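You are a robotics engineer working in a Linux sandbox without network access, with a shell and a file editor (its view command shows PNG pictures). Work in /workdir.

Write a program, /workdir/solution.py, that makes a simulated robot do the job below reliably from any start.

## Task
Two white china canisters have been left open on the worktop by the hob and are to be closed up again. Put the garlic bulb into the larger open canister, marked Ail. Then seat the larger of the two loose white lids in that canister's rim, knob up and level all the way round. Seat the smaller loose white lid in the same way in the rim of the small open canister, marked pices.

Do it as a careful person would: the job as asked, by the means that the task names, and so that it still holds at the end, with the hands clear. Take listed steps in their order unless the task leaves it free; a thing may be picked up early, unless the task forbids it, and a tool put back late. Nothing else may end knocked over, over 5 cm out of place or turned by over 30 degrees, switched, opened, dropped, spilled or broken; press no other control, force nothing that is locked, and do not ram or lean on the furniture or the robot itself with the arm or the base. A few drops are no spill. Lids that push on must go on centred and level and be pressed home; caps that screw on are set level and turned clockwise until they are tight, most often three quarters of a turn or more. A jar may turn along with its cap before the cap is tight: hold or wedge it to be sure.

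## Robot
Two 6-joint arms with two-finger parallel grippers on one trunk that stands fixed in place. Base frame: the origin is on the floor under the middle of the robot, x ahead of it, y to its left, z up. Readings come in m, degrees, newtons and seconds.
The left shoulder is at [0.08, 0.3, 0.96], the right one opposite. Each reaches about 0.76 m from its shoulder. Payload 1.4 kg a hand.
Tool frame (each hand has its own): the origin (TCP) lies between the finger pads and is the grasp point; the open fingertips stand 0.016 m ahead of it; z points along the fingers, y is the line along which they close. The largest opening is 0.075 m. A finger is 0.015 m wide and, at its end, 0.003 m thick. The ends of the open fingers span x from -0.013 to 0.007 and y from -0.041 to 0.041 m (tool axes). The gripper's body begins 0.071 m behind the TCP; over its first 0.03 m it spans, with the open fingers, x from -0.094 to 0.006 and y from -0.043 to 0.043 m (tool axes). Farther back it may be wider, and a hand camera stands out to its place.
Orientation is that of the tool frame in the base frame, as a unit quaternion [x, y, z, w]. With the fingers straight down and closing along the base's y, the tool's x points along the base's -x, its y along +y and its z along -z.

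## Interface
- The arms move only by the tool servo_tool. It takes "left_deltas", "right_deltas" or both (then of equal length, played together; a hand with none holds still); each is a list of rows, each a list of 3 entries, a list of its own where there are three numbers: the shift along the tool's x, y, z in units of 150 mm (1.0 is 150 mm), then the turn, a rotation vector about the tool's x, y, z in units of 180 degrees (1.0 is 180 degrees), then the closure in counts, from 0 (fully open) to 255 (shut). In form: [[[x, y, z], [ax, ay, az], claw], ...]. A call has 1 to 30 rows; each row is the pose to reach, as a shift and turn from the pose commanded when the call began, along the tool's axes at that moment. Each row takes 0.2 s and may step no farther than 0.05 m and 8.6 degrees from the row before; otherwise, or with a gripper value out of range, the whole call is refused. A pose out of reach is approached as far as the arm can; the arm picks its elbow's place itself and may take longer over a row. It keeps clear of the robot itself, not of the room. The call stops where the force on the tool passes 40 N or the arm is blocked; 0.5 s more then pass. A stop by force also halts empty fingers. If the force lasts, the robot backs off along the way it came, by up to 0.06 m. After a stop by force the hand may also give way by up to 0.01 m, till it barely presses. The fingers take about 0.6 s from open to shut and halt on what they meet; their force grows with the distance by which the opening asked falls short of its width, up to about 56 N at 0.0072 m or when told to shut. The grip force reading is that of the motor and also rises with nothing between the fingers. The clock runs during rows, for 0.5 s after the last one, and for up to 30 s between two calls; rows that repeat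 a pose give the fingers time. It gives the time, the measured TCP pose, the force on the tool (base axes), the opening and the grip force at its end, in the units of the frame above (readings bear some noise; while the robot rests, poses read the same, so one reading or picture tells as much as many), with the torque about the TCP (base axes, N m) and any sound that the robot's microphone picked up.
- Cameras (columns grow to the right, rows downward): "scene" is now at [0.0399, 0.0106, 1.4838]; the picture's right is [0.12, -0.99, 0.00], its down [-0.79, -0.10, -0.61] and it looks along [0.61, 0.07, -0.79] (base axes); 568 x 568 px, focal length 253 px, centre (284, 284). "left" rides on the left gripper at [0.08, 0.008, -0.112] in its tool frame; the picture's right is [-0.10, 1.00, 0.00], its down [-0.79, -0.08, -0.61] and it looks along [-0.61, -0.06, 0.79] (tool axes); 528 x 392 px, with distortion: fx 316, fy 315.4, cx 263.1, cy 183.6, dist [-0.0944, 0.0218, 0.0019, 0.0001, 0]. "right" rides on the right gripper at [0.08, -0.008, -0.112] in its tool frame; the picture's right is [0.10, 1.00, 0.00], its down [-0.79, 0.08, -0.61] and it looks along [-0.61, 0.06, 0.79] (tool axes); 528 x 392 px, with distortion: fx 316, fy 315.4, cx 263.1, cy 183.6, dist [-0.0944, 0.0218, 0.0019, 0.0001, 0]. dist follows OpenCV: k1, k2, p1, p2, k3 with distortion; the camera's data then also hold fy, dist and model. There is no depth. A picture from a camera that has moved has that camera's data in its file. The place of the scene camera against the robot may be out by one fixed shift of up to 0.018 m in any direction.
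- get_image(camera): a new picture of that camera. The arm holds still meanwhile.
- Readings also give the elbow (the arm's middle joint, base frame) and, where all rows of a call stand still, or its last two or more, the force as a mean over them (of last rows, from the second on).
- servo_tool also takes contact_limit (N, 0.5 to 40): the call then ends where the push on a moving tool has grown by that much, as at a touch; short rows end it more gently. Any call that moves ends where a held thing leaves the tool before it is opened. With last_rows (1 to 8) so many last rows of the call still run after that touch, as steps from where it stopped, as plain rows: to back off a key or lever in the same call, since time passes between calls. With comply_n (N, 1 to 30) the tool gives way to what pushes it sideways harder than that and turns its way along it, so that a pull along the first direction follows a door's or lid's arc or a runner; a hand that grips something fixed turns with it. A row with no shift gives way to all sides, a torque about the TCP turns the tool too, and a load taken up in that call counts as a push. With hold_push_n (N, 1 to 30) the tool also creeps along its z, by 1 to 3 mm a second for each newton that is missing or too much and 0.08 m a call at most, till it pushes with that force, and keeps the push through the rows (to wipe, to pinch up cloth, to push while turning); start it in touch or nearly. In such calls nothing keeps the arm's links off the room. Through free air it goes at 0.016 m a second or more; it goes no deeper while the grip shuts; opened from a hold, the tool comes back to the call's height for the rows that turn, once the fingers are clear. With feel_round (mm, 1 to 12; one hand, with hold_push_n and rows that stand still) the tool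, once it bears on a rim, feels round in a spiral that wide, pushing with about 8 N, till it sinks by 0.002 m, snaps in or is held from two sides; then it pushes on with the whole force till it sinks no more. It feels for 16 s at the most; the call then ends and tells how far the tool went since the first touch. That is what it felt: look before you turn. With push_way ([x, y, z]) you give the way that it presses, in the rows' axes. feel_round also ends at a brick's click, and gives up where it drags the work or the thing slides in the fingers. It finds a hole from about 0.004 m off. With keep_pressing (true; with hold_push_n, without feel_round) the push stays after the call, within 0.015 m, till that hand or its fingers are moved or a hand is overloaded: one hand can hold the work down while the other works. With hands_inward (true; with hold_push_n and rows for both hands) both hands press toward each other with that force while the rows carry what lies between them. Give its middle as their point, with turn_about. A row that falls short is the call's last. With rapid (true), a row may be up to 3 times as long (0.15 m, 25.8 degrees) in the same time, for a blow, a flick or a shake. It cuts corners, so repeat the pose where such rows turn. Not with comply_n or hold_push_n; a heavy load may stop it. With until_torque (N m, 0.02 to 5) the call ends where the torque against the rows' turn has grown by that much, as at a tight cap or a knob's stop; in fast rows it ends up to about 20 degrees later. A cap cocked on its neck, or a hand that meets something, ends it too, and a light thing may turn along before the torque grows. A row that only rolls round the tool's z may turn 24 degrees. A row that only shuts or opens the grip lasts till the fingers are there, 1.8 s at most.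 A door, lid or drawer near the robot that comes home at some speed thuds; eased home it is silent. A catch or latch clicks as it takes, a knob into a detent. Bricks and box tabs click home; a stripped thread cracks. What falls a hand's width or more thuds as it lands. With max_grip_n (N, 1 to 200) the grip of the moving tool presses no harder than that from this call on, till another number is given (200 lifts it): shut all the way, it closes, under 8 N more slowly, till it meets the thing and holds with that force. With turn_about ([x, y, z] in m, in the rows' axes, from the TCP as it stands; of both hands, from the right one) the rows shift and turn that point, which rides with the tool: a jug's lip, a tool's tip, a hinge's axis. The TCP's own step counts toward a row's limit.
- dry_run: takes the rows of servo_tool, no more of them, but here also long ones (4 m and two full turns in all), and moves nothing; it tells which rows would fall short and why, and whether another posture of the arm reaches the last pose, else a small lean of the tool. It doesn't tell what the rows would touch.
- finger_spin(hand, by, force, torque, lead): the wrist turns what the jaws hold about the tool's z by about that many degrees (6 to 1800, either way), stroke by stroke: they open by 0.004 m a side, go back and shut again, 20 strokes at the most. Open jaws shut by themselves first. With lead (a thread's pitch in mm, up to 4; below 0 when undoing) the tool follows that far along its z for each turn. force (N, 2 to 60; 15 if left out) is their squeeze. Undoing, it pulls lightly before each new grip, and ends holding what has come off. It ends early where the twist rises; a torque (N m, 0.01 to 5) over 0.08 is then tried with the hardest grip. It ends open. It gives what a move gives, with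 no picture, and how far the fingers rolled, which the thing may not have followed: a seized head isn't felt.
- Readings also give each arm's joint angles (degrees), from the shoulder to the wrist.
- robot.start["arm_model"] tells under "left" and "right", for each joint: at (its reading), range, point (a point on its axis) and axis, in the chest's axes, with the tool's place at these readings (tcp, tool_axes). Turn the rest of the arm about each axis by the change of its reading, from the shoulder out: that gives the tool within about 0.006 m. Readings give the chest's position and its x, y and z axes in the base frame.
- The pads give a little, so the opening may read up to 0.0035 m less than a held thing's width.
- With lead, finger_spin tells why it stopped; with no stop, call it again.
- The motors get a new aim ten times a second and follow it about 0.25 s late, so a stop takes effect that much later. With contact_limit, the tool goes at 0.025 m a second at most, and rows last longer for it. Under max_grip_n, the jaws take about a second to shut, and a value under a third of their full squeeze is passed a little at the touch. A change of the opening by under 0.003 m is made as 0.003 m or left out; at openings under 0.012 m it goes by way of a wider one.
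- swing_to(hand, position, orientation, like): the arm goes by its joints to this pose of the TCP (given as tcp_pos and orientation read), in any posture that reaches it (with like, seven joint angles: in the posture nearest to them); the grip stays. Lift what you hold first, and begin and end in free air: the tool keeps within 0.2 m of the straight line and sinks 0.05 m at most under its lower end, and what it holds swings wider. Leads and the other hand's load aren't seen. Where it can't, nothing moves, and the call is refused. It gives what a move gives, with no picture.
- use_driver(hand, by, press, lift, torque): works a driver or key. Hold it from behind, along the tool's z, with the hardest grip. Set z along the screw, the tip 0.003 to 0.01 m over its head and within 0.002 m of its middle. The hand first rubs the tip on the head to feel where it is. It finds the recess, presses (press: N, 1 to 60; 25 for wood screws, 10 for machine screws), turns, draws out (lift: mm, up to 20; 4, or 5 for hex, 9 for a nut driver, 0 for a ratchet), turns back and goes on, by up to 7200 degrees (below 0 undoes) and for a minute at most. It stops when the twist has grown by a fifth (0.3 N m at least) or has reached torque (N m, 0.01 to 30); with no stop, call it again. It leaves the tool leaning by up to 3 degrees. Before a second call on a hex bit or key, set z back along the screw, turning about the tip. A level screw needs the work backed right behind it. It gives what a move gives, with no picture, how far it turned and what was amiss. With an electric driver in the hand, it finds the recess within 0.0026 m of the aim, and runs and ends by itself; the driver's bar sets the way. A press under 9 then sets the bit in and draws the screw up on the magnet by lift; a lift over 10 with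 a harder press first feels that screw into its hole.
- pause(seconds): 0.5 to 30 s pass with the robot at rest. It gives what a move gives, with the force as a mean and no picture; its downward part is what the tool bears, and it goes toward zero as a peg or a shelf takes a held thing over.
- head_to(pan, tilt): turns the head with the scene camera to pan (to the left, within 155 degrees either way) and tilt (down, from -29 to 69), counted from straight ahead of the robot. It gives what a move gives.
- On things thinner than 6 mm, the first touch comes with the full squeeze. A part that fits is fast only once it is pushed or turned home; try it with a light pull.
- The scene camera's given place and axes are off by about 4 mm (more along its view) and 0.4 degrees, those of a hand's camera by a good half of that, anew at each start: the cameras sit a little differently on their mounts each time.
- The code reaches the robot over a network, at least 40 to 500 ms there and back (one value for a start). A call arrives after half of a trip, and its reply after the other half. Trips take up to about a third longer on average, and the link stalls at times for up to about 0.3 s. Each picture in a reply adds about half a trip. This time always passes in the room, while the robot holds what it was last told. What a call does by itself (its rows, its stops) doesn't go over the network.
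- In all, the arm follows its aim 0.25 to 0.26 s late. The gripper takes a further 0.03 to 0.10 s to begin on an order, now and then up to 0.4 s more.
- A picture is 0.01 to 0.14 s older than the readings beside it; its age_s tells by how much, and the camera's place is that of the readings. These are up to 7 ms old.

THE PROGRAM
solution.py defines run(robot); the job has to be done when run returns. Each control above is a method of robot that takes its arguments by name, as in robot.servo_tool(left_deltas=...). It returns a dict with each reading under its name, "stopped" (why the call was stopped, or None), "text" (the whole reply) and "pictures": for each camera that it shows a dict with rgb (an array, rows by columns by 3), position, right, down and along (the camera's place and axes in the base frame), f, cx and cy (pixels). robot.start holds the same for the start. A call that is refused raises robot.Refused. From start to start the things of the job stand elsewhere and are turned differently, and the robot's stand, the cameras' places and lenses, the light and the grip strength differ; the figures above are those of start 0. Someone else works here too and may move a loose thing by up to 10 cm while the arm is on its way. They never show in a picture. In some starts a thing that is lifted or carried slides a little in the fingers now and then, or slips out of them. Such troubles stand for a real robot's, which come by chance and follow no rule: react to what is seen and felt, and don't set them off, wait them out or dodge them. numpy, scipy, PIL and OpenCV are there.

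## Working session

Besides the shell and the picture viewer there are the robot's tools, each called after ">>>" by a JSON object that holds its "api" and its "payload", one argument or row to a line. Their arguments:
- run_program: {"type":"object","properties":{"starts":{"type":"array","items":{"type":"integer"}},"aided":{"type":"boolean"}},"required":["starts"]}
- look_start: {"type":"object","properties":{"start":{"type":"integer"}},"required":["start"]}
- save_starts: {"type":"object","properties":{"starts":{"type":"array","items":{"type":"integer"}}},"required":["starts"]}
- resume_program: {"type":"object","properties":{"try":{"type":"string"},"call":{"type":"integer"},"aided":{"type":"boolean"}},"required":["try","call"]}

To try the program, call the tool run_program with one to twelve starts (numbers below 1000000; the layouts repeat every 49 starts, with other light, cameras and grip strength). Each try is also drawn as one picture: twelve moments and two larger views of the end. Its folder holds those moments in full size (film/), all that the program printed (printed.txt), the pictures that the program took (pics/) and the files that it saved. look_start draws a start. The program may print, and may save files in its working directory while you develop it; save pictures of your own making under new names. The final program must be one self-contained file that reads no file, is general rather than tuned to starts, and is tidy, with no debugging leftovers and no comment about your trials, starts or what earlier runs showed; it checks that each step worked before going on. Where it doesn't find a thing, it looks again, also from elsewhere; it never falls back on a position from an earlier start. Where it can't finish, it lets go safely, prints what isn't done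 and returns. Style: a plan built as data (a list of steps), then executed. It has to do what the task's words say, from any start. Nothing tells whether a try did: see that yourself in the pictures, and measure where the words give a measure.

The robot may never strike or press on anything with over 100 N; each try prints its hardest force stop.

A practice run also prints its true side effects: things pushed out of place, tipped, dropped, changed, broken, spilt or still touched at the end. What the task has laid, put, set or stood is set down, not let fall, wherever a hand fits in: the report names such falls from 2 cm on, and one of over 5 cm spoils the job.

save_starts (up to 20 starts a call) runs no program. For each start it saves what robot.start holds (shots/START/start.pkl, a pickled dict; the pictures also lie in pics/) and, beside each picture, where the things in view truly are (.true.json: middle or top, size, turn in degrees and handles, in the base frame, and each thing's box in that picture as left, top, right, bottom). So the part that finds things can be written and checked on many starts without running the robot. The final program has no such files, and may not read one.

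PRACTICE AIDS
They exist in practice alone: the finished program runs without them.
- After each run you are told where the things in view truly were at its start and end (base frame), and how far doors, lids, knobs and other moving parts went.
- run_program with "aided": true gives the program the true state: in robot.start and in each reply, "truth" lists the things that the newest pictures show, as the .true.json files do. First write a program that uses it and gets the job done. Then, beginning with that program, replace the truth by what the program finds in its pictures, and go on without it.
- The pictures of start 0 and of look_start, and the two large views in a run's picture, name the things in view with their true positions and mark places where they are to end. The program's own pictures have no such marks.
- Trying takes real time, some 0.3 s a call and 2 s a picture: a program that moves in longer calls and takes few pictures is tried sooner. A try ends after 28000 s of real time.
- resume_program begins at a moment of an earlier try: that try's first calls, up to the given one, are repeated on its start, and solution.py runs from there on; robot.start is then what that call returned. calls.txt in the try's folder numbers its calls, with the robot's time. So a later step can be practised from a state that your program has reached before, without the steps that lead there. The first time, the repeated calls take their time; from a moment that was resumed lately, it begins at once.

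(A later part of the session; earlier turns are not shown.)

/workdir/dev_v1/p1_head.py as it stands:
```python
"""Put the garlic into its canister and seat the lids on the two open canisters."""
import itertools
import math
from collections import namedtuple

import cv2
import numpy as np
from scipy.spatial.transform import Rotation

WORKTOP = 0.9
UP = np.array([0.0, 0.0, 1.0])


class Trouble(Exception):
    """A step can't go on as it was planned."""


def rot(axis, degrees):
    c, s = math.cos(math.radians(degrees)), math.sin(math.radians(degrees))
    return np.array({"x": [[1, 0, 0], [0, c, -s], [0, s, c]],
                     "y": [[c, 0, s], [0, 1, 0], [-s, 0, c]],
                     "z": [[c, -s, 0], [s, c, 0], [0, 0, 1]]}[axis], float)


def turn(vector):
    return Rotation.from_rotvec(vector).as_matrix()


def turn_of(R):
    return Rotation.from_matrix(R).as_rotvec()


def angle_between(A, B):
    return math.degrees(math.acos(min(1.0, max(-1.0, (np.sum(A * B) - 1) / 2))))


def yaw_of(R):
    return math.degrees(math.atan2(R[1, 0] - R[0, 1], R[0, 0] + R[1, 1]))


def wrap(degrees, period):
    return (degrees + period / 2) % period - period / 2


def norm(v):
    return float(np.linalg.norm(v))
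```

```bash
cd /workdir/dev; cat p8_job.py | head -c 29000
```

```text
# ---------------------------------------------------------------- the robot at its work

# A grip holds the point at that height of a thing's axis at that spot of the tool's frame.
Grip = namedtuple("Grip", "height spot roll opening force widths cost")
GRIPS = {"lid": [Grip(0.029, (0, 0, 0.002), 0, 0.048, 25, (0.011, 0.028), 0)],
         "bulb": [Grip(0.019, (0, 0, 0.002), 0, 0.075, 14, (0.035, 0.068), 0),
                  Grip(0.020, (0, 0, 0.008), 0, 0.075, 14, (0.035, 0.068), 2)]}
# Rolled aside, the hand's camera clears the worktop at a flatter tilt, which reaches farther.
ROLLED_GRIPS = [Grip(0.0225, (0.0020, 0, 0.008), 25, 0.070, 14, (0.025, 0.067), 5),
                Grip(0.0228, (0.0080, 0, 0.008), 35, 0.068, 14, (0.025, 0.065), 7),
                Grip(0.0222, (0.0073, 0, 0.011), 35, 0.068, 14, (0.025, 0.065), 11),
                Grip(0.0244, (0.0105, 0, 0.008), 45, 0.066, 10, (0.025, 0.063), 13),
                Grip(0.0248, (0.0095, 0, 0.011), 45, 0.066, 10, (0.025, 0.063), 18),
                Grip(0.0242, (0.0095, 0, 0.014), 45, 0.066, 10, (0.025, 0.063), 30),
                Grip(0.0262, (0.0130, 0, 0.014), 52, 0.066, 10, (0.025, 0.063), 26),
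                Grip(0.0258, (0.0125, 0, 0.017), 52, 0.066, 10, (0.025, 0.063), 32)]
Carry = namedtuple("Carry", "cost thing hand grip way spot")
STAGING_COST = 5
HEAD_TURNS = ((-25, -8), (25, -8), (0, 0))
ATTEMPTS = 9


def grips_for(hand, thing):
    """All grips for a thing. The camera sits off-centre, so one way round leaves room for more roll."""
    rolled = [grip._replace(roll=way * grip.roll) for grip in ROLLED_GRIPS for way in (-1, 1)
              if way == SIDE[hand.side] or grip.roll <= 45]
    return GRIPS[thing.kind] + (rolled if thing.kind == "bulb" else [])


class Job:
    def __init__(self, robot):
        self.robot = robot
        self.hands = left, right = [Hand(robot, side) for side in SIDE]
        left.other, right.other = right, left
        self.things = make_things()
        self.stowed = []
        self.left_over = {}
        self.slack = 1.0
        self.head = self.view = None

    def standing(self, *but):
        away = [hand.load for hand in self.hands] + list(but)
        return [t for t in self.things.values() if t.p is not None and t not in away]

    # -- seeing

    def survey(self, view=None, least=0.5):
        """Check all things in a picture, and seek those that aren't there; gives those not found."""
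        if view is None:
            view = self.head = View(self.robot.get_image(camera="scene")["pictures"]["scene"])
        held = [hand.load for hand in self.hands if hand.load is not None]
        known = held + [t for t in self.standing() if t.raised or still_there(view, t, self.standing(t) + held)]
        wanted = [t for t in self.things.values() if t not in known + self.stowed]
        found = find_standing(view, wanted, known, least)
        for thing, under in self.left_over.items():
            if thing in found and view.lines_up(thing, under):
                found.remove(thing)
                thing.p = None
        return [t for t in wanted if t not in found]

    def other_views(self):
        """Pictures from elsewhere: with the head turned, then from each free hand held high."""
        pan, tilt = self.robot.start["head pan, tilt"]
        for more_pan, more_tilt in HEAD_TURNS:
            self.robot.head_to(pan=pan + more_pan, tilt=tilt + more_tilt)
            yield None
        for hand in self.hands:
            if hand.load is None:
                yield self.look_out(hand)

    def look_out(self, hand):
        self.travel(hand, *lookout_pose(hand.side))
        self.look(hand)
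        self.park(hand)
        return self.view

    def find(self, *needed):
        """Make sure of where these things stand, looking again from elsewhere if one isn't seen."""
        missing = [t for t in self.survey() if t in needed]
        views = self.other_views()
        while missing:
            view = next(views, False)
            if view is False:
                return missing
            missing = [t for t in self.survey(view) if t in missing]
        return []

    def find_load(self, hand, view):
        """Fit a held thing anew, as it may have slid or swung in the fingers."""
        thing, (_, R), free = hand.load, hand.pose, {hand.load: hand.load_leeway()}
        held = thing.at(hand.grip.height)
        rate_outlines(view, [thing], (), 4)
        if thing.kind == "bulb" and thing.match > 0.5:
            return
        swung = [(held + S @ (thing.p - held) + depth * view.R[:, 2], S @ thing.R)
                 for S in (turn(math.radians(angle) * R[:, 1]) for angle in range(-28, 29, 7))
                 for depth in (-0.012, -0.006, 0, 0.006, 0.012)]
        fit_outlines(view, free)
        if thing.match < 0.75:
            fit_best(view, thing_starts(view, thing, (), swung, pixel_shifts(9, 54)), free)
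        if thing.match > 0.55:
            hand.take(thing)
        hand.carry_along()

    def look(self, hand, least=50):
        """Take a picture from a hand, and fit its load, its camera and the things in sight; gives those seen.

        With fewer outline points than least to go by, the background could pass for them: only the load is fitted.
        """
        view = self.view = hand.picture()
        hand.carry_along()
        if hand.load is not None:
            self.find_load(hand, view)
            view.cover([contour(view, body, 9)[2] for body in hand.load.bodies(view.p)], 4)
        in_sight = sum(len(points) for points, _, _ in outlines(view, self.standing(), (), 4).values())
        return self.fit_view(hand, hand.doubt) if in_sight >= least else []

    def fit_view(self, hand, doubt):
        view, things = self.view, self.standing()
        before = poses_of(things)
        free = {t: standing_leeway(t) for t in things}
        camera = doubt * leeway(0.01, 0.01, 2.5, 2.5), hand.pose[0] + hand.pose[1] @ WRIST, view.p, view.R
        _, yaw_doubts = fit_best(view, camera_starts(view, things, doubt), free, (), camera)
        seen = [t for t in things if t.match > (0.42 if t.kind == "bulb" else 0.5) and t.shown > 0.04]
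        for thing, pose in zip(things, before):
            if thing in seen:
                thing.yaw_doubt = max(1.0, yaw_doubts[thing])
            else:
                thing.p, thing.R = pose
        if seen:
            hand.learn(view)
            hand.carry_along()
            self.share_errors()
        return seen

    def share_errors(self):
        """Put what the errors of the hands have in common down to the place of the head's camera."""
        shifts = [hand.shift * (1, 1, 0) for hand in self.hands if hand.sighted is not None]
        for hand in self.hands:
            hand.head_error = np.sum(shifts, 0) / (len(shifts) + 0.3)
            if hand.sighted is None:
                hand.shift = hand.head_error

    def find_on_top(self, lid):
        """Seek a lid askew on a canister in the last picture from a hand, and keep that if it fits clearly better."""
        view, others, before = self.view, self.standing(lid), (lid.p, lid.R, lid.match)
        ahead = view.R[:, 2] * (1, 1, 0) / norm(view.R[:2, 2])
        poses = [(lid.p + depth * ahead, turn(math.radians(lean) * axis) @ rot("z", lid.yaw + spin))
                 for depth in (-0.016, -0.008, 0, 0.008, 0.016) for spin in (-30, 0, 30)
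                 for axis in (ahead, np.cross(UP, ahead)) for lean in (-12, 0, 12)]
        starts = thing_starts(view, lid, others, poses, pixel_shifts(45, 24))
        fit_best(view, starts, {lid: leeway(0.005, 0.004, 6, 12)}, others)
        if lid.match < max(0.5, before[2] + 0.08):
            lid.p, lid.R, lid.match = before
        return lid.match >= 0.5

    def find_nearby(self, thing):
        """Seek a thing on the worktop to either side of its place, in the last picture from a hand."""
        view, others, across = self.view, self.standing(thing), np.cross(UP, thing.p - self.view.p)
        poses = [(thing.p + aside * across / norm(across), thing.R) for aside in np.linspace(-0.012, 0.012, 13)]
        starts = thing_starts(view, thing, others, poses, pixel_shifts(0, 0))
        fit_best(view, starts, {thing: standing_leeway(thing)}, others)

    def see(self, hand, thing):
        seen = thing in self.look(hand, least=0)
        if thing.raised and thing.match < 0.85:
            seen = self.find_on_top(thing)
        elif thing.kind == "bulb" and thing.match < 0.7:
            self.find_nearby(thing)
            seen = thing in self.fit_view(hand, 1.0)
        if not seen:
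            if thing.raised:
                thing.p = None
            raise Trouble(f"the {hand.side} hand doesn't see the {thing.name} where it was")

    # -- moving

    def check_move(self, hand, stopped):
        hand.carry_along()
        if hand.load is not None and hand.opening < hand.grip.widths[0]:
            lost = self.release(hand)
            lost.p = None
            raise Trouble(f"the {lost.name} slipped out of the {hand.side} hand")
        if stopped and "out of reach" not in stopped and "held thing" not in stopped:
            raise Trouble(f"the {hand.side} hand {stopped}")

    def travel(self, hand, p, R):
        p, hand.lag = within_reach(hand, p, R), LAG.copy()
        for _ in range(2):
            stopped = hand.follow(find_route(hand, (p, R), self.standing(), self.past_edge))
            self.check_move(hand, stopped)
            if not stopped:
                break

    def settle(self, hand, p, R, flat=0.002, high=0.004, tries=3):
        """Move straight to a pose, and again while it is missed by more than that sideways or in height."""
        p = within_reach(hand, p, R)
        for _ in range(tries):
            if not hand.is_at(p, flat, high) or angle_between(hand.pose[1], R) > 2.5:
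                self.check_move(hand, hand.nudge(p, R))

    def press(self, hand, p, R):
        """Move straight toward a pose that lies a little beyond touch."""
        self.check_move(hand, hand.nudge(within_reach(hand, p, R), R, learning=0.0))

    def home_in(self, hand, thing, goal, R, flat, high):
        """Move to the place that goal() gives, and look at the thing, till the picture agrees."""
        for _ in range(4):
            self.settle(hand, goal(), R, flat, high)
            self.see(hand, thing)
            if hand.is_at(goal(), 1.4 * flat, 1.4 * high):
                return
        if not hand.is_at(goal(), 3 * flat, 3 * high):
            hand.order_known = False
            raise Trouble(f"the {hand.side} hand doesn't get into place at the {thing.name}")

    def back_off(self, hand, lift=0.04, back=0.02):
        """Rise first, then draw back."""
        p, R = hand.pose
        behind = -rot("z", bearing(hand.side, p))[:, 0]
        marks = [hand.as_read(within_reach(hand, p + shift, R), R)
                 for shift in (0.6 * lift * UP, lift * UP + back * behind)]
        self.check_move(hand, hand.follow(straight(hand.read, marks[0], 0.006, 5) + straight(*marks, 0.012, 5)))

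    def raise_hands(self):
        """Lift both hands above the worktop, before they come over it."""
        for hand in self.hands:
            (x, y, _), home = hand.read[0], home_pose(hand.side)
            above = np.array([x - 0.03, np.clip(home[0][1], y - 0.015, y + 0.015), WORKTOP + 0.09])
            path = straight(hand.read, (above, aim(0, 5)), 0.025, 6)
            hand.follow(path + joint_path(hand.side, path[-1], home))

    def park(self, hand):
        if not hand.parked:
            if hand.load is None:
                hand.closure = 0
            self.travel(hand, *home_pose(hand.side))

    def come_near(self, hand, thing, point, heading, tilt, roll=0):
        """Go to a pose short of a point, well clear of everything, and see the thing from there."""
        self.park(hand.other)
        poses, costs = [], []
        for back, lift, less in itertools.product((0.05, 0.08, 0.11, 0.14), (0.035, 0.05, 0.07, 0.09), range(0, 33, 8)):
            p, R = point - back * rot("z", heading)[:, 0] + lift * UP, aim(heading, tilt - less, roll)
            sight = (R @ hand.mount[1]).T @ (thing.at(0.6 * thing.height) - p - R @ hand.mount[0])
            poses.append((p, R))
            costs.append(strain(hand, p, R) + max(0.0, 0.04 - hand.spare(p, R)) * 60 + less / 16 + back * 12 + lift * 8
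                         + max(0.0, -sight[1] / sight[2] - 0.25) * 25)
        costs += np.maximum(0, 0.04 - np.minimum(*room(poses, laden_balls(hand), self.standing()))) * 400
        costs += 2 * self.past_edge(hand, poses)
        if costs.min() == math.inf:
            raise Trouble(f"the {hand.side} hand can't get a view of the {thing.name}")
        self.travel(hand, *poses[costs.argmin()])
        self.see(hand, thing)

    # -- planning

    def takes(self, hand, thing, grip, point=None):
        point = thing.at(grip.height) if point is None else point
        others = [t for t in self.standing(thing) if norm(t.p[:2] - point[:2]) > 0.03]
        return ways(hand, point, others, grip) + (0, 0, grip.cost)

    def puts(self, hand, thing, grip, canister):
        point = canister.at(canister.height + (grip.height if thing.kind == "lid" else 0.015))
        return ways(hand, point, self.standing(thing, canister), grip)

    def outside(self, points):
        """How far each point lies outside the area between the places of the things."""
        places = [t.p for t in self.things.values() if t.p is not None] + [hand.taken_from for hand in self.hands]
        hull = cv2.convexHull(np.array([p[:2] for p in places if p is not None], np.float32))
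        return np.array([max(0.0, -cv2.pointPolygonTest(hull, point[:2].tolist(), True)) for point in points])

    def bare(self, points, radii):
        """Under which points the head sees bare worktop all round."""
        discs = np.reshape(radii, (-1, 1, 1)) * lathe([(0.15, 0), (0.6, 0), (1.0, 0)], 12, 2.0) + WORKTOP * UP
        return sample(self.head.wood, self.head.project(points[:, None] * (1, 1, 0) + discs)).mean(1) > 0.96

    def past_edge(self, hand, poses):
        """For each pose, whether the hand would hold a load beyond the worktop."""
        if hand.load is None:
            return np.zeros(len(poses), bool)
        points = np.array([p for p, _ in poses])
        return (self.outside(points) > 0.015) & ~self.bare(points, 0.04)

    def free_spots(self, thing, clear_of=()):
        """Bare places on the worktop among the things: those that both hands reach best, and those nearest to it.

        clear_of lists places, each with the distance to keep from it.
        """
        x, y = np.meshgrid(np.arange(0.3, 0.76, 0.02), np.arange(-0.3, 0.36, 0.02))
        spots = np.c_[x.ravel(), y.ravel(), np.full(x.size, WORKTOP)]
        reach = np.array([np.linalg.norm(spots - arm_foot(side), axis=1) for side in SIDE])
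        outside = self.outside(spots)
        free = outside < np.where(reach.max(0) < 0.66, 0.13, 0.06)
        free &= self.bare(spots, thing.radius + 0.01 + 0.4 * outside)
        taken = [(t.p, 1.1 * (t.radius + thing.radius) + 0.008) for t in self.standing(thing)]
        for place, gap in taken + list(clear_of):
            free &= np.linalg.norm((spots - place)[:, :2], axis=1) > gap
        central = np.argsort(reach.max(0))
        near = np.argsort(np.linalg.norm(spots - thing.p, axis=1) + (reach.min(0) > 0.65))
        return list(spots[np.r_[central[free[central]][:30], near[free[near]][:10]]])

    def plan_carry(self, thing, canister, spots, direct=True):
        """Which hand takes the thing, and how; by way of one of the spots where that is much easier."""
        grips = GRIPS[thing.kind]
        takes = {(hand, grip): self.takes(hand, thing, grip) for hand in self.hands for grip in grips_for(hand, thing)}
        takes = {key: found for key, found in takes.items() if len(found)}
        puts = {hand: self.puts(hand, thing, grips[0], canister) for hand in self.hands}
        plans = [Carry(math.inf, thing, None, None, None, None)]
        for hand, grip in takes:
            if direct and grip in grips:
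                cost, way = best_pair(thing, takes[hand, grip], puts[hand], canister.yaw - thing.yaw)
                plans.append(Carry(cost, thing, hand, grip, way, None))
        if takes and min(plan.cost for plan in plans) > STAGING_COST + 3 and not thing.raised:
            first = sorted(takes, key=lambda key: takes[key][:, 2].min())[:2]
            for spot in spots:
                there = {(hand, grip): self.takes(hand, thing, grip, spot + grip.height * UP)
                         for hand, grip in set(first) | {(hand, grips[0]) for hand in self.hands}}
                for yaw in range(0, 90, 15) if thing.square else (0,):
                    onward = min(best_pair(thing, there[hand, grips[0]], puts[hand], canister.yaw - yaw)[0]
                                 for hand in self.hands)
                    for hand, grip in first:
                        cost, way = best_pair(thing, takes[hand, grip], there[hand, grip], yaw - thing.yaw, level=True)
                        cost += onward + STAGING_COST + 2 * grip.cost * norm(spot - thing.p)
                        plans.append(Carry(cost, thing, hand, grip, way, (spot, yaw)))
        return min(plans, key=lambda plan: plan.cost)

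    def plan_fetch(self, thing, canister):
        """The next carry toward getting a thing to a canister: its own, or that of a loose lid that is in the way."""
        spots = self.free_spots(thing)
        plan = self.plan_carry(thing, canister, spots)
        options = [(plan.cost, plan)]
        for lid in self.standing(thing):
            if lid.kind == "lid" and not lid.raised and plan.cost > 30:
                place, lid.p = lid.p, None
                easier = self.plan_carry(thing, canister, spots + [place])
                lid.p = place
                if easier.cost < plan.cost - STAGING_COST:
                    clear_of = [(thing.p, 0.22), (place, 0.08)] + ([(easier.spot[0], 0.1)] if easier.spot else [])
                    aside = self.plan_carry(lid, canister, self.free_spots(lid, clear_of), direct=False)
                    options.append((easier.cost + aside.cost, aside))
        cost, plan = min(options, key=lambda option: option[0])
        if cost == math.inf:
            raise DeadEnd(f"no hand can bring the {thing.name} to the {canister.name}")
        return plan

    def way_to_put(self, hand, options, yaw=0.0, level=False):
        """The best of these headings and tilts for the thing as it lies in the hand."""
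        if not len(options):
            raise Trouble(f"the {hand.side} hand can't reach where the {hand.load.name} goes")
        held = [aim(heading, tilt, hand.grip.roll) @ hand.load_pose[1] for heading, tilt, _ in options]
        lean = np.array([-math.degrees(math.asin(R[:, 2] @ rot("z", way[0])[:, 0])) for R, way in zip(held, options)])
        if hand.load.kind != "lid":
            k = np.argmin(options[:, 2] + level * np.abs(lean) / 4)
            return options[k, 0], options[k, 1]
        twist = wrap(np.array([yaw_of(R) for R in held]) - yaw, 90)
        k = np.argmin(options[:, 2] + misfit(-np.abs(lean) if level else lean, twist))
        return options[k, 0] - np.clip(twist[k], -3, 3), options[k, 1] - (lean[k] if abs(lean[k]) < 2.5 else 0)

    # -- handling

    def pick(self, plan):
        hand, thing = plan.hand, plan.thing
        hand.closure = 0
        self.come_near(hand, thing, thing.at(plan.grip.height), *plan.way, plan.grip.roll)
        options = [(cost + 0.4 * np.abs(way - plan.way).sum(), grip, *way)
                   for grip in grips_for(hand, thing) if grip.roll == plan.grip.roll
                   for *way, cost in self.takes(hand, thing, grip)]
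        if not options:
            raise Trouble(f"the {hand.side} hand doesn't reach the {thing.name} that way")
        _, grip, heading, tilt = min(options)
        R = aim(heading, tilt, grip.roll)

        def place():
            return thing.at(grip.height) - R @ grip.spot

        self.settle(hand, short_of(place(), R), R, tries=1)
        self.see(hand, thing)
        if grip.opening < FULL_OPENING:
            hand.set_opening(grip.opening, rows=1)
        self.home_in(hand, thing, place, R, 0.002, 0.0025)
        steep = abs(grip.roll) > 30
        if steep:
            # The lower finger has to stay under the thing's belly, so the hand follows it down as it closes.
            self.press(hand, place() - 0.008 * UP, R)
            hand.closure = closure_for(grip.opening - 0.008)
            self.press(hand, place() - 0.013 * UP, R)
        hand.set_opening(0, rows=5, max_grip_n=grip.force)
        if not grip.widths[0] < hand.opening < grip.widths[1]:
            hand.set_opening(grip.opening)
            raise Trouble(f"the {hand.side} hand didn't get hold of the {thing.name}")
        hand.grip, hand.taken_from = grip, hand.taken_from if thing.raised else thing.p
        hand.take(thing)
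        self.left_over.pop(thing, None)
        if steep:
            # Such a grip is unsure: slide the thing well within reach before it is lifted.
            self.press(hand, hand.pose[0] - 0.035 * rot("z", heading)[:, 0] + 0.003 * UP, R)
        self.back_off(hand, back=0.005)
        self.look(hand)

    def release(self, hand):
        """Note that a hand no longer holds its load, and over which canister it was, if any."""
        thing, hand.load = hand.load, None
        for canister in self.standing(thing):
            over = thing.raised and norm((thing.p - canister.p)[:2]) < canister.radius + 0.02
            if over and canister.kind == "canister":
                self.left_over[thing] = canister
        return thing

    def let_go(self, hand, opening):
        self.check_move(hand, hand.follow([hand.read]))
        self.release(hand)
        hand.set_opening(min(opening, hand.opening + 0.006), rows=2)
        hand.set_opening(opening, rows=2)

    def set_down(self, hand, spot, yaw):
        thing, grip = hand.load, hand.grip
        options = self.takes(hand, thing, grip, spot + grip.height * UP)
        R = aim(*self.way_to_put(hand, options, yaw, level=True), grip.roll)
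        self.travel(hand, hand.bringing(spot + 0.04 * UP, R), R)
        self.look(hand)
        self.settle(hand, hand.bringing(spot + 0.01 * UP, R), R, 0.004, 0.004)
        self.look(hand)
        self.press(hand, hand.bringing(spot - 0.003 * UP, R), R)
        self.let_go(hand, grip.opening)
        thing.stand(*thing.p[:2], thing.yaw)
        self.back_off(hand, lift=0.05, back=0.04)
        self.park(hand)

    def put_back(self, hand):
        """Set a hand's load down where it came from, or else on the first bare spot that the hand reaches."""
        thing, grip = hand.load, hand.grip
        for spot in [hand.taken_from] * (hand.taken_from is not None) + self.free_spots(thing):
            clear = all(norm((spot - t.p)[:2]) > t.radius + thing.radius + 0.01 for t in self.standing())
            if clear and len(self.takes(hand, thing, grip, spot + grip.height * UP)):
                self.set_down(hand, spot, thing.yaw)
                return
        raise Trouble(f"there is no place to set the {thing.name} down")

    def regroup(self):
        """Bring both hands clear of the things and out of the head's sight."""
        for hand in self.hands:
            if not hand.parked:
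                if hand.load is None:
                    hand.set_opening(max(hand.opening, 0.05))
                self.back_off(hand)
                self.park(hand)

    def locate(self, thing, canister):
        """Find a thing and its canister; a thing that is nowhere else lies in or on the one it was left over."""
        missing = self.find(thing, canister)
        if missing == [thing] and thing in self.left_over:
            under = self.left_over.pop(thing)
            if thing.kind == "lid":
                thing.p, thing.R = under.at(under.height - PLUG_DEPTH), under.R
                return
            if under is canister:
                self.stowed.append(thing)
                return
        if missing:
            raise DeadEnd(f"the {missing[0].name} isn't to be seen")

    def fetch(self, thing, canister):
        """Get a thing into a hand that can bring it to the canister; gives that hand."""
        for hand in self.hands:
            if hand.sighted is None:
                self.look_out(hand)
        for _ in range(5):
            hand = next((hand for hand in self.hands if hand.load is not None), None)
            if hand is None:
                plan = self.plan_fetch(thing, canister)
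                self.pick(plan)
                if plan.spot is None:
                    return plan.hand
                self.set_down(plan.hand, *plan.spot)
            elif (hand.load is thing and hand.grip in GRIPS[thing.kind]
                  and len(self.puts(hand, thing, hand.grip, canister))):
                return hand
            else:
                self.put_back(hand)
            self.locate(thing, canister)
        raise Trouble(f"the {thing.name} didn't get to a hand that reaches the {canister.name}")

    def drop_in(self, thing, canister):
        """Lower a thing into a canister as far as the fingers go, let go, and see that it is nowhere outside."""
        hand = self.fetch(thing, canister)

        def over(above):
            return hand.bringing(canister.at(canister.height + above), R, hand.grip.height * UP)

        def way():
            return self.way_to_put(hand, self.puts(hand, thing, hand.grip, canister))

        self.come_near(hand, canister, canister.at(canister.height + 0.03), *way())
        R = aim(*way())
        self.travel(hand, over(0.06), R)
        self.look(hand)
        R = aim(*way())
        self.home_in(hand, canister, lambda: over(0.033), R, 0.003, 0.005)
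        self.press(hand, over(0.012), R)
        if not hand.is_at(over(0.002), 0.01, 0.02):
            raise Trouble(f"the {thing.name} didn't get into the mouth of the {canister.name}")
        hand.set_opening(hand.opening + 0.007)
        # Spread fingers can wedge in the mouth. Closing them frees them, and tells whether they are empty.
        hand.set_opening(0.02, rows=6)
        if hand.opening > hand.grip.widths[0]:
            raise Trouble(f"the {thing.name} is still between the fingers")
        self.release(hand).p = None
        self.back_off(hand, lift=0.05, back=0.01)
        self.park(hand)
        if thing not in self.survey(least=0.65):
            raise Trouble(f"the {thing.name} lies outside the {canister.name}")
        self.stowed.append(thing)

    def lay_on(self, hand, lid, canister):
        """Set a lid into a canister's rim; near edge first, where the arm's reach tilts it."""
        def edge_on(above):
            near, axes = -rot("z", heading)[:, 0], R @ hand.load_pose[1]
            edge = (near @ axes) * (1, 1, 0)
            slide = np.clip(0.008 * near @ axes[:, 2], 0, 0.0025)
            return hand.bringing(canister.at(canister.height + above) + (lid.radius - slide) * near, R,
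                                 edge * lid.radius / norm(edge) + PLUG_DEPTH * UP)

        def way():
            return self.way_to_put(hand, self.puts(hand, lid, hand.grip, canister), canister.yaw)

        self.come_near(hand, canister, canister.at(canister.height + 0.045), *way())
        heading, tilt = way()
        R = aim(heading, tilt)
        self.travel(hand, edge_on(0.04), R)
        self.look(hand)
        heading, tilt = way()
        R = aim(heading, tilt)
        self.home_in(hand, canister, lambda: edge_on(0.017), R, 0.0015, 0.004)
        self.press(hand, edge_on(-0.003), R)
        if not hand.is_at(edge_on(0), 0.002, 0.003):
            self.press(hand, edge_on(-0.003) + (edge_on(0) - hand.pose[0]).clip(-0.008, 0.008) * (0.5, 0.5, 1), R)
        self.let_go(hand, hand.grip.opening)
        lid.p, lid.R = canister.at(canister.height - PLUG_DEPTH), rot("z", lid.yaw)
        self.back_off(hand, lift=0.025, back=0.04)
        self.see(hand, lid)
        return heading, tilt

    def seat(self, lid, canister):
        """Put a lid on a canister, and see that it lies level in the rim."""
        hand = self.fetch(lid, canister)
        heading, tilt = self.lay_on(hand, lid, canister)
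        self.come_near(hand, lid, lid.at(KNOB_HEIGHT) - 0.03 * rot("z", heading)[:, 0], heading, min(tilt, 55))
        off, twist = lid.p - canister.at(canister.height - PLUG_DEPTH), wrap(lid.yaw - canister.yaw, 90)
        faults = norm(off[:2]) / (0.003 + 0.05 * lid.radius), abs(off[2]) / 0.0035, lid.lean / 3.5, abs(twist) / 12
        if max(faults) > self.slack:
            self.slack += 0.2
            raise Trouble(f"the {lid.name} isn't seated true")
        canister.close_with(lid)
        lid.p = None
        self.stowed.append(lid)
        self.park(hand)

    # -- steps

    def work_through(self, step):
        """Carry out
```

```bash
cd /workdir/dev; tail -c 1800 p8_job.py; cat p7_room.py; cat p5_arm.py; cat p1_head.py
```

```text
  self.park(hand)

    # -- steps

    def work_through(self, step):
        """Carry out a step, beginning again from what is seen whenever it goes wrong; tells whether it is done."""
        thing, canister = self.things[step.thing], self.things[step.canister]
        self.slack, attempts = 1.0, ATTEMPTS
        while attempts > 0:
            try:
                self.regroup()
                self.locate(thing, canister)
                if thing not in self.stowed:
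                    step.action(self, thing, canister)
            except Exception as trouble:
                print(f"{step.words}: {trouble}")
                attempts -= 3 if isinstance(trouble, DeadEnd) else 1
            if thing in self.stowed:
                return True
        return False

    def finish(self):
        """Set down whatever is still held, and bring the hands clear."""
        for _ in range(3):
            try:
                self.regroup()
                for hand in self.hands:
                    if hand.load is not None:
                        self.put_back(hand)
                return
            except Exception as trouble:
                print(f"clearing away: {trouble}")


Step = namedtuple("Step", "words thing canister action")
PLAN = [Step("put the garlic into the large canister", "garlic", "large canister", Job.drop_in),
        Step("seat the large lid on the large canister", "large lid", "large canister", Job.seat),
        Step("seat the small lid on the small canister", "small lid", "small canister", Job.seat)]


def run(robot):
    job = Job(robot)
    job.raise_hands()
    for index, step in enumerate(PLAN):
        if not job.work_through(step):
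            print("Not done:", "; ".join(left.words for left in PLAN[index:]))
            break
    job.finish()
# ---------------------------------------------------------------- room for a hand, and ways through it

# How far to each side a hand may stray, unless its work lies there; the wall and its curtain are on the right.
LANES = {"left": 0.44, "right": 0.385}
TILTS = (20, 28, 35, 41, 46, 50, 53, 56, 59, 62, 65, 68, 70, 72, 74, 76, 80, 84, 88)
CRUISE = [(0.46, 1.08, 50), (0.38, 1.10, 42), (0.30, 1.11, 35), (0.50, 1.12, 65), (0.40, 1.15, 60)]


def hand_balls(hand, opening):
    """Balls (x, y, z, radius in the tool's axes) that hold the fingers, the gripper and its camera."""
    half = opening / 2
    paired = [(0.0, half + 0.002, 0.014, 0.005), (-0.003, half + 0.003, 0.002, 0.008),
              (-0.008, half + 0.005, -0.014, 0.013), (-0.016, half + 0.006, -0.034, 0.021),
              (-0.005, half + 0.015, -0.048, 0.011), (-0.02, 0.03, -0.08, 0.028), (-0.07, 0.03, -0.08, 0.028)]
    balls = [(x, way * y, z, r) for x, y, z, r in paired for way in (-1, 1)]
    balls += [(-0.044, 0.0, z, 0.042) for z in (-0.125, -0.17, -0.22)]
    balls += [(0.08, 0.008 * SIDE[hand.side], -0.116, 0.016), (0.05, 0.0, -0.128, 0.014), (0.02, 0.0, -0.128, 0.014)]
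    return np.array(balls)


def laden_balls(hand):
    """The balls of a hand as it is now, with those of its load."""
    balls = hand_balls(hand, max(hand.opening, FULL_OPENING * (1 - hand.closure / 255)))
    if hand.load is None:
        return balls
    thing, (p, R) = hand.load, hand.load_pose
    if thing.kind == "bulb":
        return np.vstack([balls, np.r_[p + 0.022 * R[:, 2], thing.radius]])
    return np.vstack([balls, np.c_[p + lathe([(thing.radius - 0.006, PLUG_DEPTH)], 12) @ R.T, np.full(12, 0.007)]])


def room(poses, balls, things):
    """For each pose, the gap between the balls and the worktop, and between them and the things."""
    centres = np.array([p for p, _ in poses])[:, None] + balls[:, :3] @ np.array([R.T for _, R in poses])
    gaps = np.ones(centres.shape[:2])
    for thing in things:
        flat = np.abs((centres[..., :2] - thing.p[:2]) @ rot("z", thing.yaw)[:2, :2])
        power = 3 if thing.square else 2
        span = np.linalg.norm(flat, axis=2) + 1e-9
        stretch = span / (np.sum(flat ** power, 2) ** (1 / power) + 1e-9)
        for radius, top in thing.blocks():
            gaps = np.minimum(gaps, np.hypot(np.maximum(span - radius * stretch, 0),
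                                             np.maximum(centres[..., 2] - thing.p[2] - top, 0)))
    for side, way in SIDE.items():
        lane = np.maximum(LANES[side], way * np.array([p[1] for p, _ in poses]) + 0.1)[:, None]
        gaps = np.minimum(gaps, np.where(centres[..., 0] > 0.25, lane - way * centres[..., 1], 1))
    return np.min(centres[..., 2] - WORKTOP - balls[:, 3], 1), np.min(gaps - balls[:, 3], 1)


def strain(hand, p, R):
    """How hard a pose is for the arm; infinite where it is out of reach."""
    q, spare = solve_arm(hand.side, *hand.as_read(p, R))[0], hand.spare(p, R)
    if spare < 0.005 or abs(q[3]) > 86 or abs(q[4]) > 80 or abs(q[5]) > 110 or q[2] > 150:
        return math.inf
    return (max(0.0, 0.025 - spare) / 0.009) ** 2 + max(0.0, q[3] - 76) * 0.2 + (q[4] / 35) ** 2


def within_reach(hand, p, R):
    """The place, drawn back toward the arm as far as it has to be."""
    inward = -rot("z", bearing(hand.side, p))[:, 0]
    places = [p + back * inward for back in np.arange(0, 0.15, 0.001)]
    return next((q for q in places if hand.spare(q, R) > 0.0045), p)


def joint_path(side, *poses, step=0.04):
    """Poses, one a row, that turn the joints evenly from each of these to the next."""
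    path = []
    for first, last in zip(poses, poses[1:]):
        a, b = solve_arm(side, *first)[0], solve_arm(side, *last)[0]
        coarse = [arm_pose(side, a + (b - a) * share) for share in np.linspace(0, 1, 5)]
        longest = max(max(norm(u[0] - v[0]) / step, angle_between(u[1], v[1]) / 7) for u, v in zip(coarse, coarse[1:]))
        count = math.ceil(4 * longest * math.pi / 2) + 1
        path += [arm_pose(side, a + (b - a) * (1 - math.cos(math.pi * k / count)) / 2) for k in range(1, count + 1)]
    return path


def find_route(hand, goal, things, past_edge, margin=0.035):
    """Orders that bring the hand to a pose, past the things with the margin or else with the widest gap."""
    balls, start, end = laden_balls(hand), hand.read, hand.as_read(*goal)

    def gaps(orders):
        return np.minimum(*room([hand.true(*order) for order in orders], balls, things))

    ends = [arm_foot(hand.side), hand.read[0], end[0]]
    first, last = (bearing(hand.side, p) for p in ends[1:])
    cruising = [[(np.r_[ends[0][:2] + r * rot("z", swing)[:2, 0], z], aim(swing, tilt)) for r, z, tilt in CRUISE]
                for swing in (first, (first + last) / 2, last)]
    detours = [[]] + [[via] for vias in zip(*cruising) for via in vias] + [[a, b] for a, _, b in zip(*cruising)]
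    wanted, best = np.minimum(margin, gaps([start, end])), None
    for vias in detours:
        path = joint_path(hand.side, start, *vias, end)
        places = np.array([p for p, _ in path])
        needed = np.minimum(margin, np.minimum(*(gap - 0.002 + 0.15 * np.linalg.norm(places - p, axis=1)
                                                 for gap, p in zip(wanted, ends[1:]))))
        lack = max(0.0, np.max(needed - gaps(path)))
        cost = lack * 3000 + 1.5 * past_edge(hand, path).sum() + len(path)
        if best is None or cost < best[0]:
            best = cost, path
        if cost == len(path) and not vias:
            break
    return best[1]


def short_of(p, R):
    """Where the last, straight approach to a pose begins."""
    return p - 0.03 * R[:, 2] + 0.015 * UP


def ways(hand, point, things, grip):
    """The headings and tilts that bring a grip to a point, and their costs."""
    base = bearing(hand.side, point)
    found = []
    for off, tilt in itertools.product(range(-60, 61, 6), TILTS):
        R = aim(base + off, tilt, grip.roll)
        cost = strain(hand, point - R @ grip.spot, R)
        if cost < math.inf:
            found.append((base + off, tilt, cost + abs(tilt - 42) / 25 + max(0, tilt - 66) / 4, R))
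    if not found:
        return np.zeros((0, 3))
    balls = hand_balls(hand, grip.opening)
    poses = [(point - R @ grip.spot, R) for *_, R in found]
    floor, gap = room(poses, balls, things)
    gap = np.minimum(gap, room([(short_of(p, R), R) for p, R in poses], balls, things)[1])
    rows = np.array([row[:3] for row in found])
    rows[:, 2] += np.maximum(0, 0.025 - gap) * 250 + np.maximum(0, 0.008 - floor) * 300
    return rows[(gap > 0.004) & (floor > 0.001)]


def misfit(lean, twist):
    """The cost of setting a lid down with its far edge raised by lean and turned out of line by twist."""
    return (np.where(lean < 0, (lean / 2) ** 2, lean / 6 + (lean / 14) ** 2) + np.where(lean > 36, math.inf, 0)
            + (wrap(twist, 90) / 5) ** 2)


def best_pair(thing, takes, puts, spin, level=False):
    """The cheapest way to take a thing such that it can be put down turned by spin; gives cost and way."""
    if not len(takes) or not len(puts):
        return math.inf, None
    cost = takes[:, None, 2] + puts[:, 2]
    if thing.kind == "lid":
        lean = puts[:, 1] - takes[:, None, 1]
        cost = cost + misfit(-np.abs(lean) if level else lean, puts[:, 0] - takes[:, None, 0] - spin)
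    return cost.min(), takes[cost.min(1).argmin(), :2]


# ---------------------------------------------------------------- the arm's reach

SIDE = {"left": 1.0, "right": -1.0}
UPPER_ARM, FOREARM, FOREARM_BEND = 0.264, math.hypot(0.06, 0.245), math.atan2(0.06, 0.245)
WRIST_LINK = 0.074
WRIST = np.array([-0.044, 0.0, -0.1663])


def arm_foot(side):
    return np.array([0.06, 0.3 * SIDE[side], 0.96])


def bearing(side, point):
    way = np.asarray(point)[:2] - arm_foot(side)[:2]
    return math.degrees(math.atan2(way[1], way[0]))


def aim(heading, tilt, roll=0.0):
    """Tool axes with the fingers tilted from straight down toward the heading."""
    return rot("z", heading) @ rot("y", 180.0 - tilt) @ rot("z", roll)


def home_pose(side):
    p = np.array([0.24, 0.29 * SIDE[side], 1.13])
    return p, aim(bearing(side, p), 39)


def lookout_pose(side):
    p = np.array([0.38, 0.2 * SIDE[side], 1.12])
    return p, aim(bearing(side, p), 24)


def solve_arm(side, p, R):
    """For a tool pose: the joint angles, the places of elbow and wrist joint, and the reach to spare."""
    wrist = p + R @ WRIST
    swing = math.radians(bearing(side, wrist))
    out = np.array([math.cos(swing), math.sin(swing), 0.0])
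    across = np.array([-out[1], out[0], 0.0])
    sideways = float(R[:, 2] @ across)
    link = R[:, 2] - sideways * across
    link /= norm(link) + 1e-12
    shoulder, joint = arm_foot(side) + 0.02 * out, wrist - WRIST_LINK * link
    r, z = (joint - shoulder) @ out, joint[2] - shoulder[2]
    bend = math.acos(max(-1.0, min(1.0, (r * r + z * z - UPPER_ARM ** 2 - FOREARM ** 2) / (2 * UPPER_ARM * FOREARM))))
    lift = math.atan2(r, z) - math.atan2(FOREARM * math.sin(bend), UPPER_ARM + FOREARM * math.cos(bend))
    pitch = math.atan2(link @ out, link[2]) % (2 * math.pi)
    under = math.cos(pitch) * out - math.sin(pitch) * UP
    roll = math.atan2(-R[:, 1] @ under, R[:, 0] @ under)
    q = np.degrees([swing, lift, bend + FOREARM_BEND, pitch - lift - bend - FOREARM_BEND,
                    math.asin(max(-1.0, min(1.0, sideways))), roll])
    elbow = shoulder + UPPER_ARM * (math.sin(lift) * out + math.cos(lift) * UP)
    return q, (elbow, joint), UPPER_ARM + FOREARM - math.hypot(r, z)


def arm_pose(side, q):
    """The tool pose at joint angles as solve_arm gives them."""
    out = rot("z", q[0])[:, 0]
    lift, fore, pitch = np.radians(np.cumsum(q[1:4]))
    wrist = arm_foot(side) + 0.02 * out
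    for length, angle in ((UPPER_ARM, lift), (FOREARM, fore - FOREARM_BEND), (WRIST_LINK, pitch)):
        wrist = wrist + length * (math.sin(angle) * out + math.cos(angle) * UP)
    R = rot("z", q[0]) @ rot("y", math.degrees(pitch)) @ rot("x", -q[4]) @ rot("z", q[5])
    return wrist - R @ WRIST, R


"""Put the garlic into its canister and seat the lids on the two open canisters.

The things are found by fitting their outlines to the head's pictures. The arms' readings are too rough for a lid, so
near its work a hand is guided by its own camera, which is fitted to the same outlines. PLAN, at the end, lists the
steps; each is checked, and begun again from a fresh look if it didn't work.
"""
import itertools
import math
from collections import namedtuple

import cv2
import numpy as np
from scipy.linalg import block_diag
from scipy.spatial.transform import Rotation

WORKTOP = 0.9
UP = np.array([0.0, 0.0, 1.0])


class Trouble(Exception):
    """A step can't go on as it was planned."""


class DeadEnd(Trouble):
    """A trouble that another attempt will hardly get round."""


def rot(axis, degrees):
    c, s = math.cos(math.radians(degrees)), math.sin(math.radians(degrees))
    return np.array({"x": [[1, 0, 0], [0, c, -s], [0, s, c]],
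                     "y": [[c, 0, s], [0, 1, 0], [-s, 0, c]],
                     "z": [[c, -s, 0], [s, c, 0], [0, 0, 1]]}[axis], float)


def turn(vector):
    return Rotation.from_rotvec(vector).as_matrix()


def turn_of(R):
    return Rotation.from_matrix(R).as_rotvec()


def angle_between(A, B):
    return math.degrees(math.acos(min(1.0, max(-1.0, (np.sum(A * B) - 1) / 2))))


def yaw_of(R):
    return math.degrees(math.atan2(R[1, 0] - R[0, 1], R[0, 0] + R[1, 1]))


def wrap(degrees, period):
    return (degrees + period / 2) % period - period / 2


def norm(v):
    return float(np.linalg.norm(v))
```

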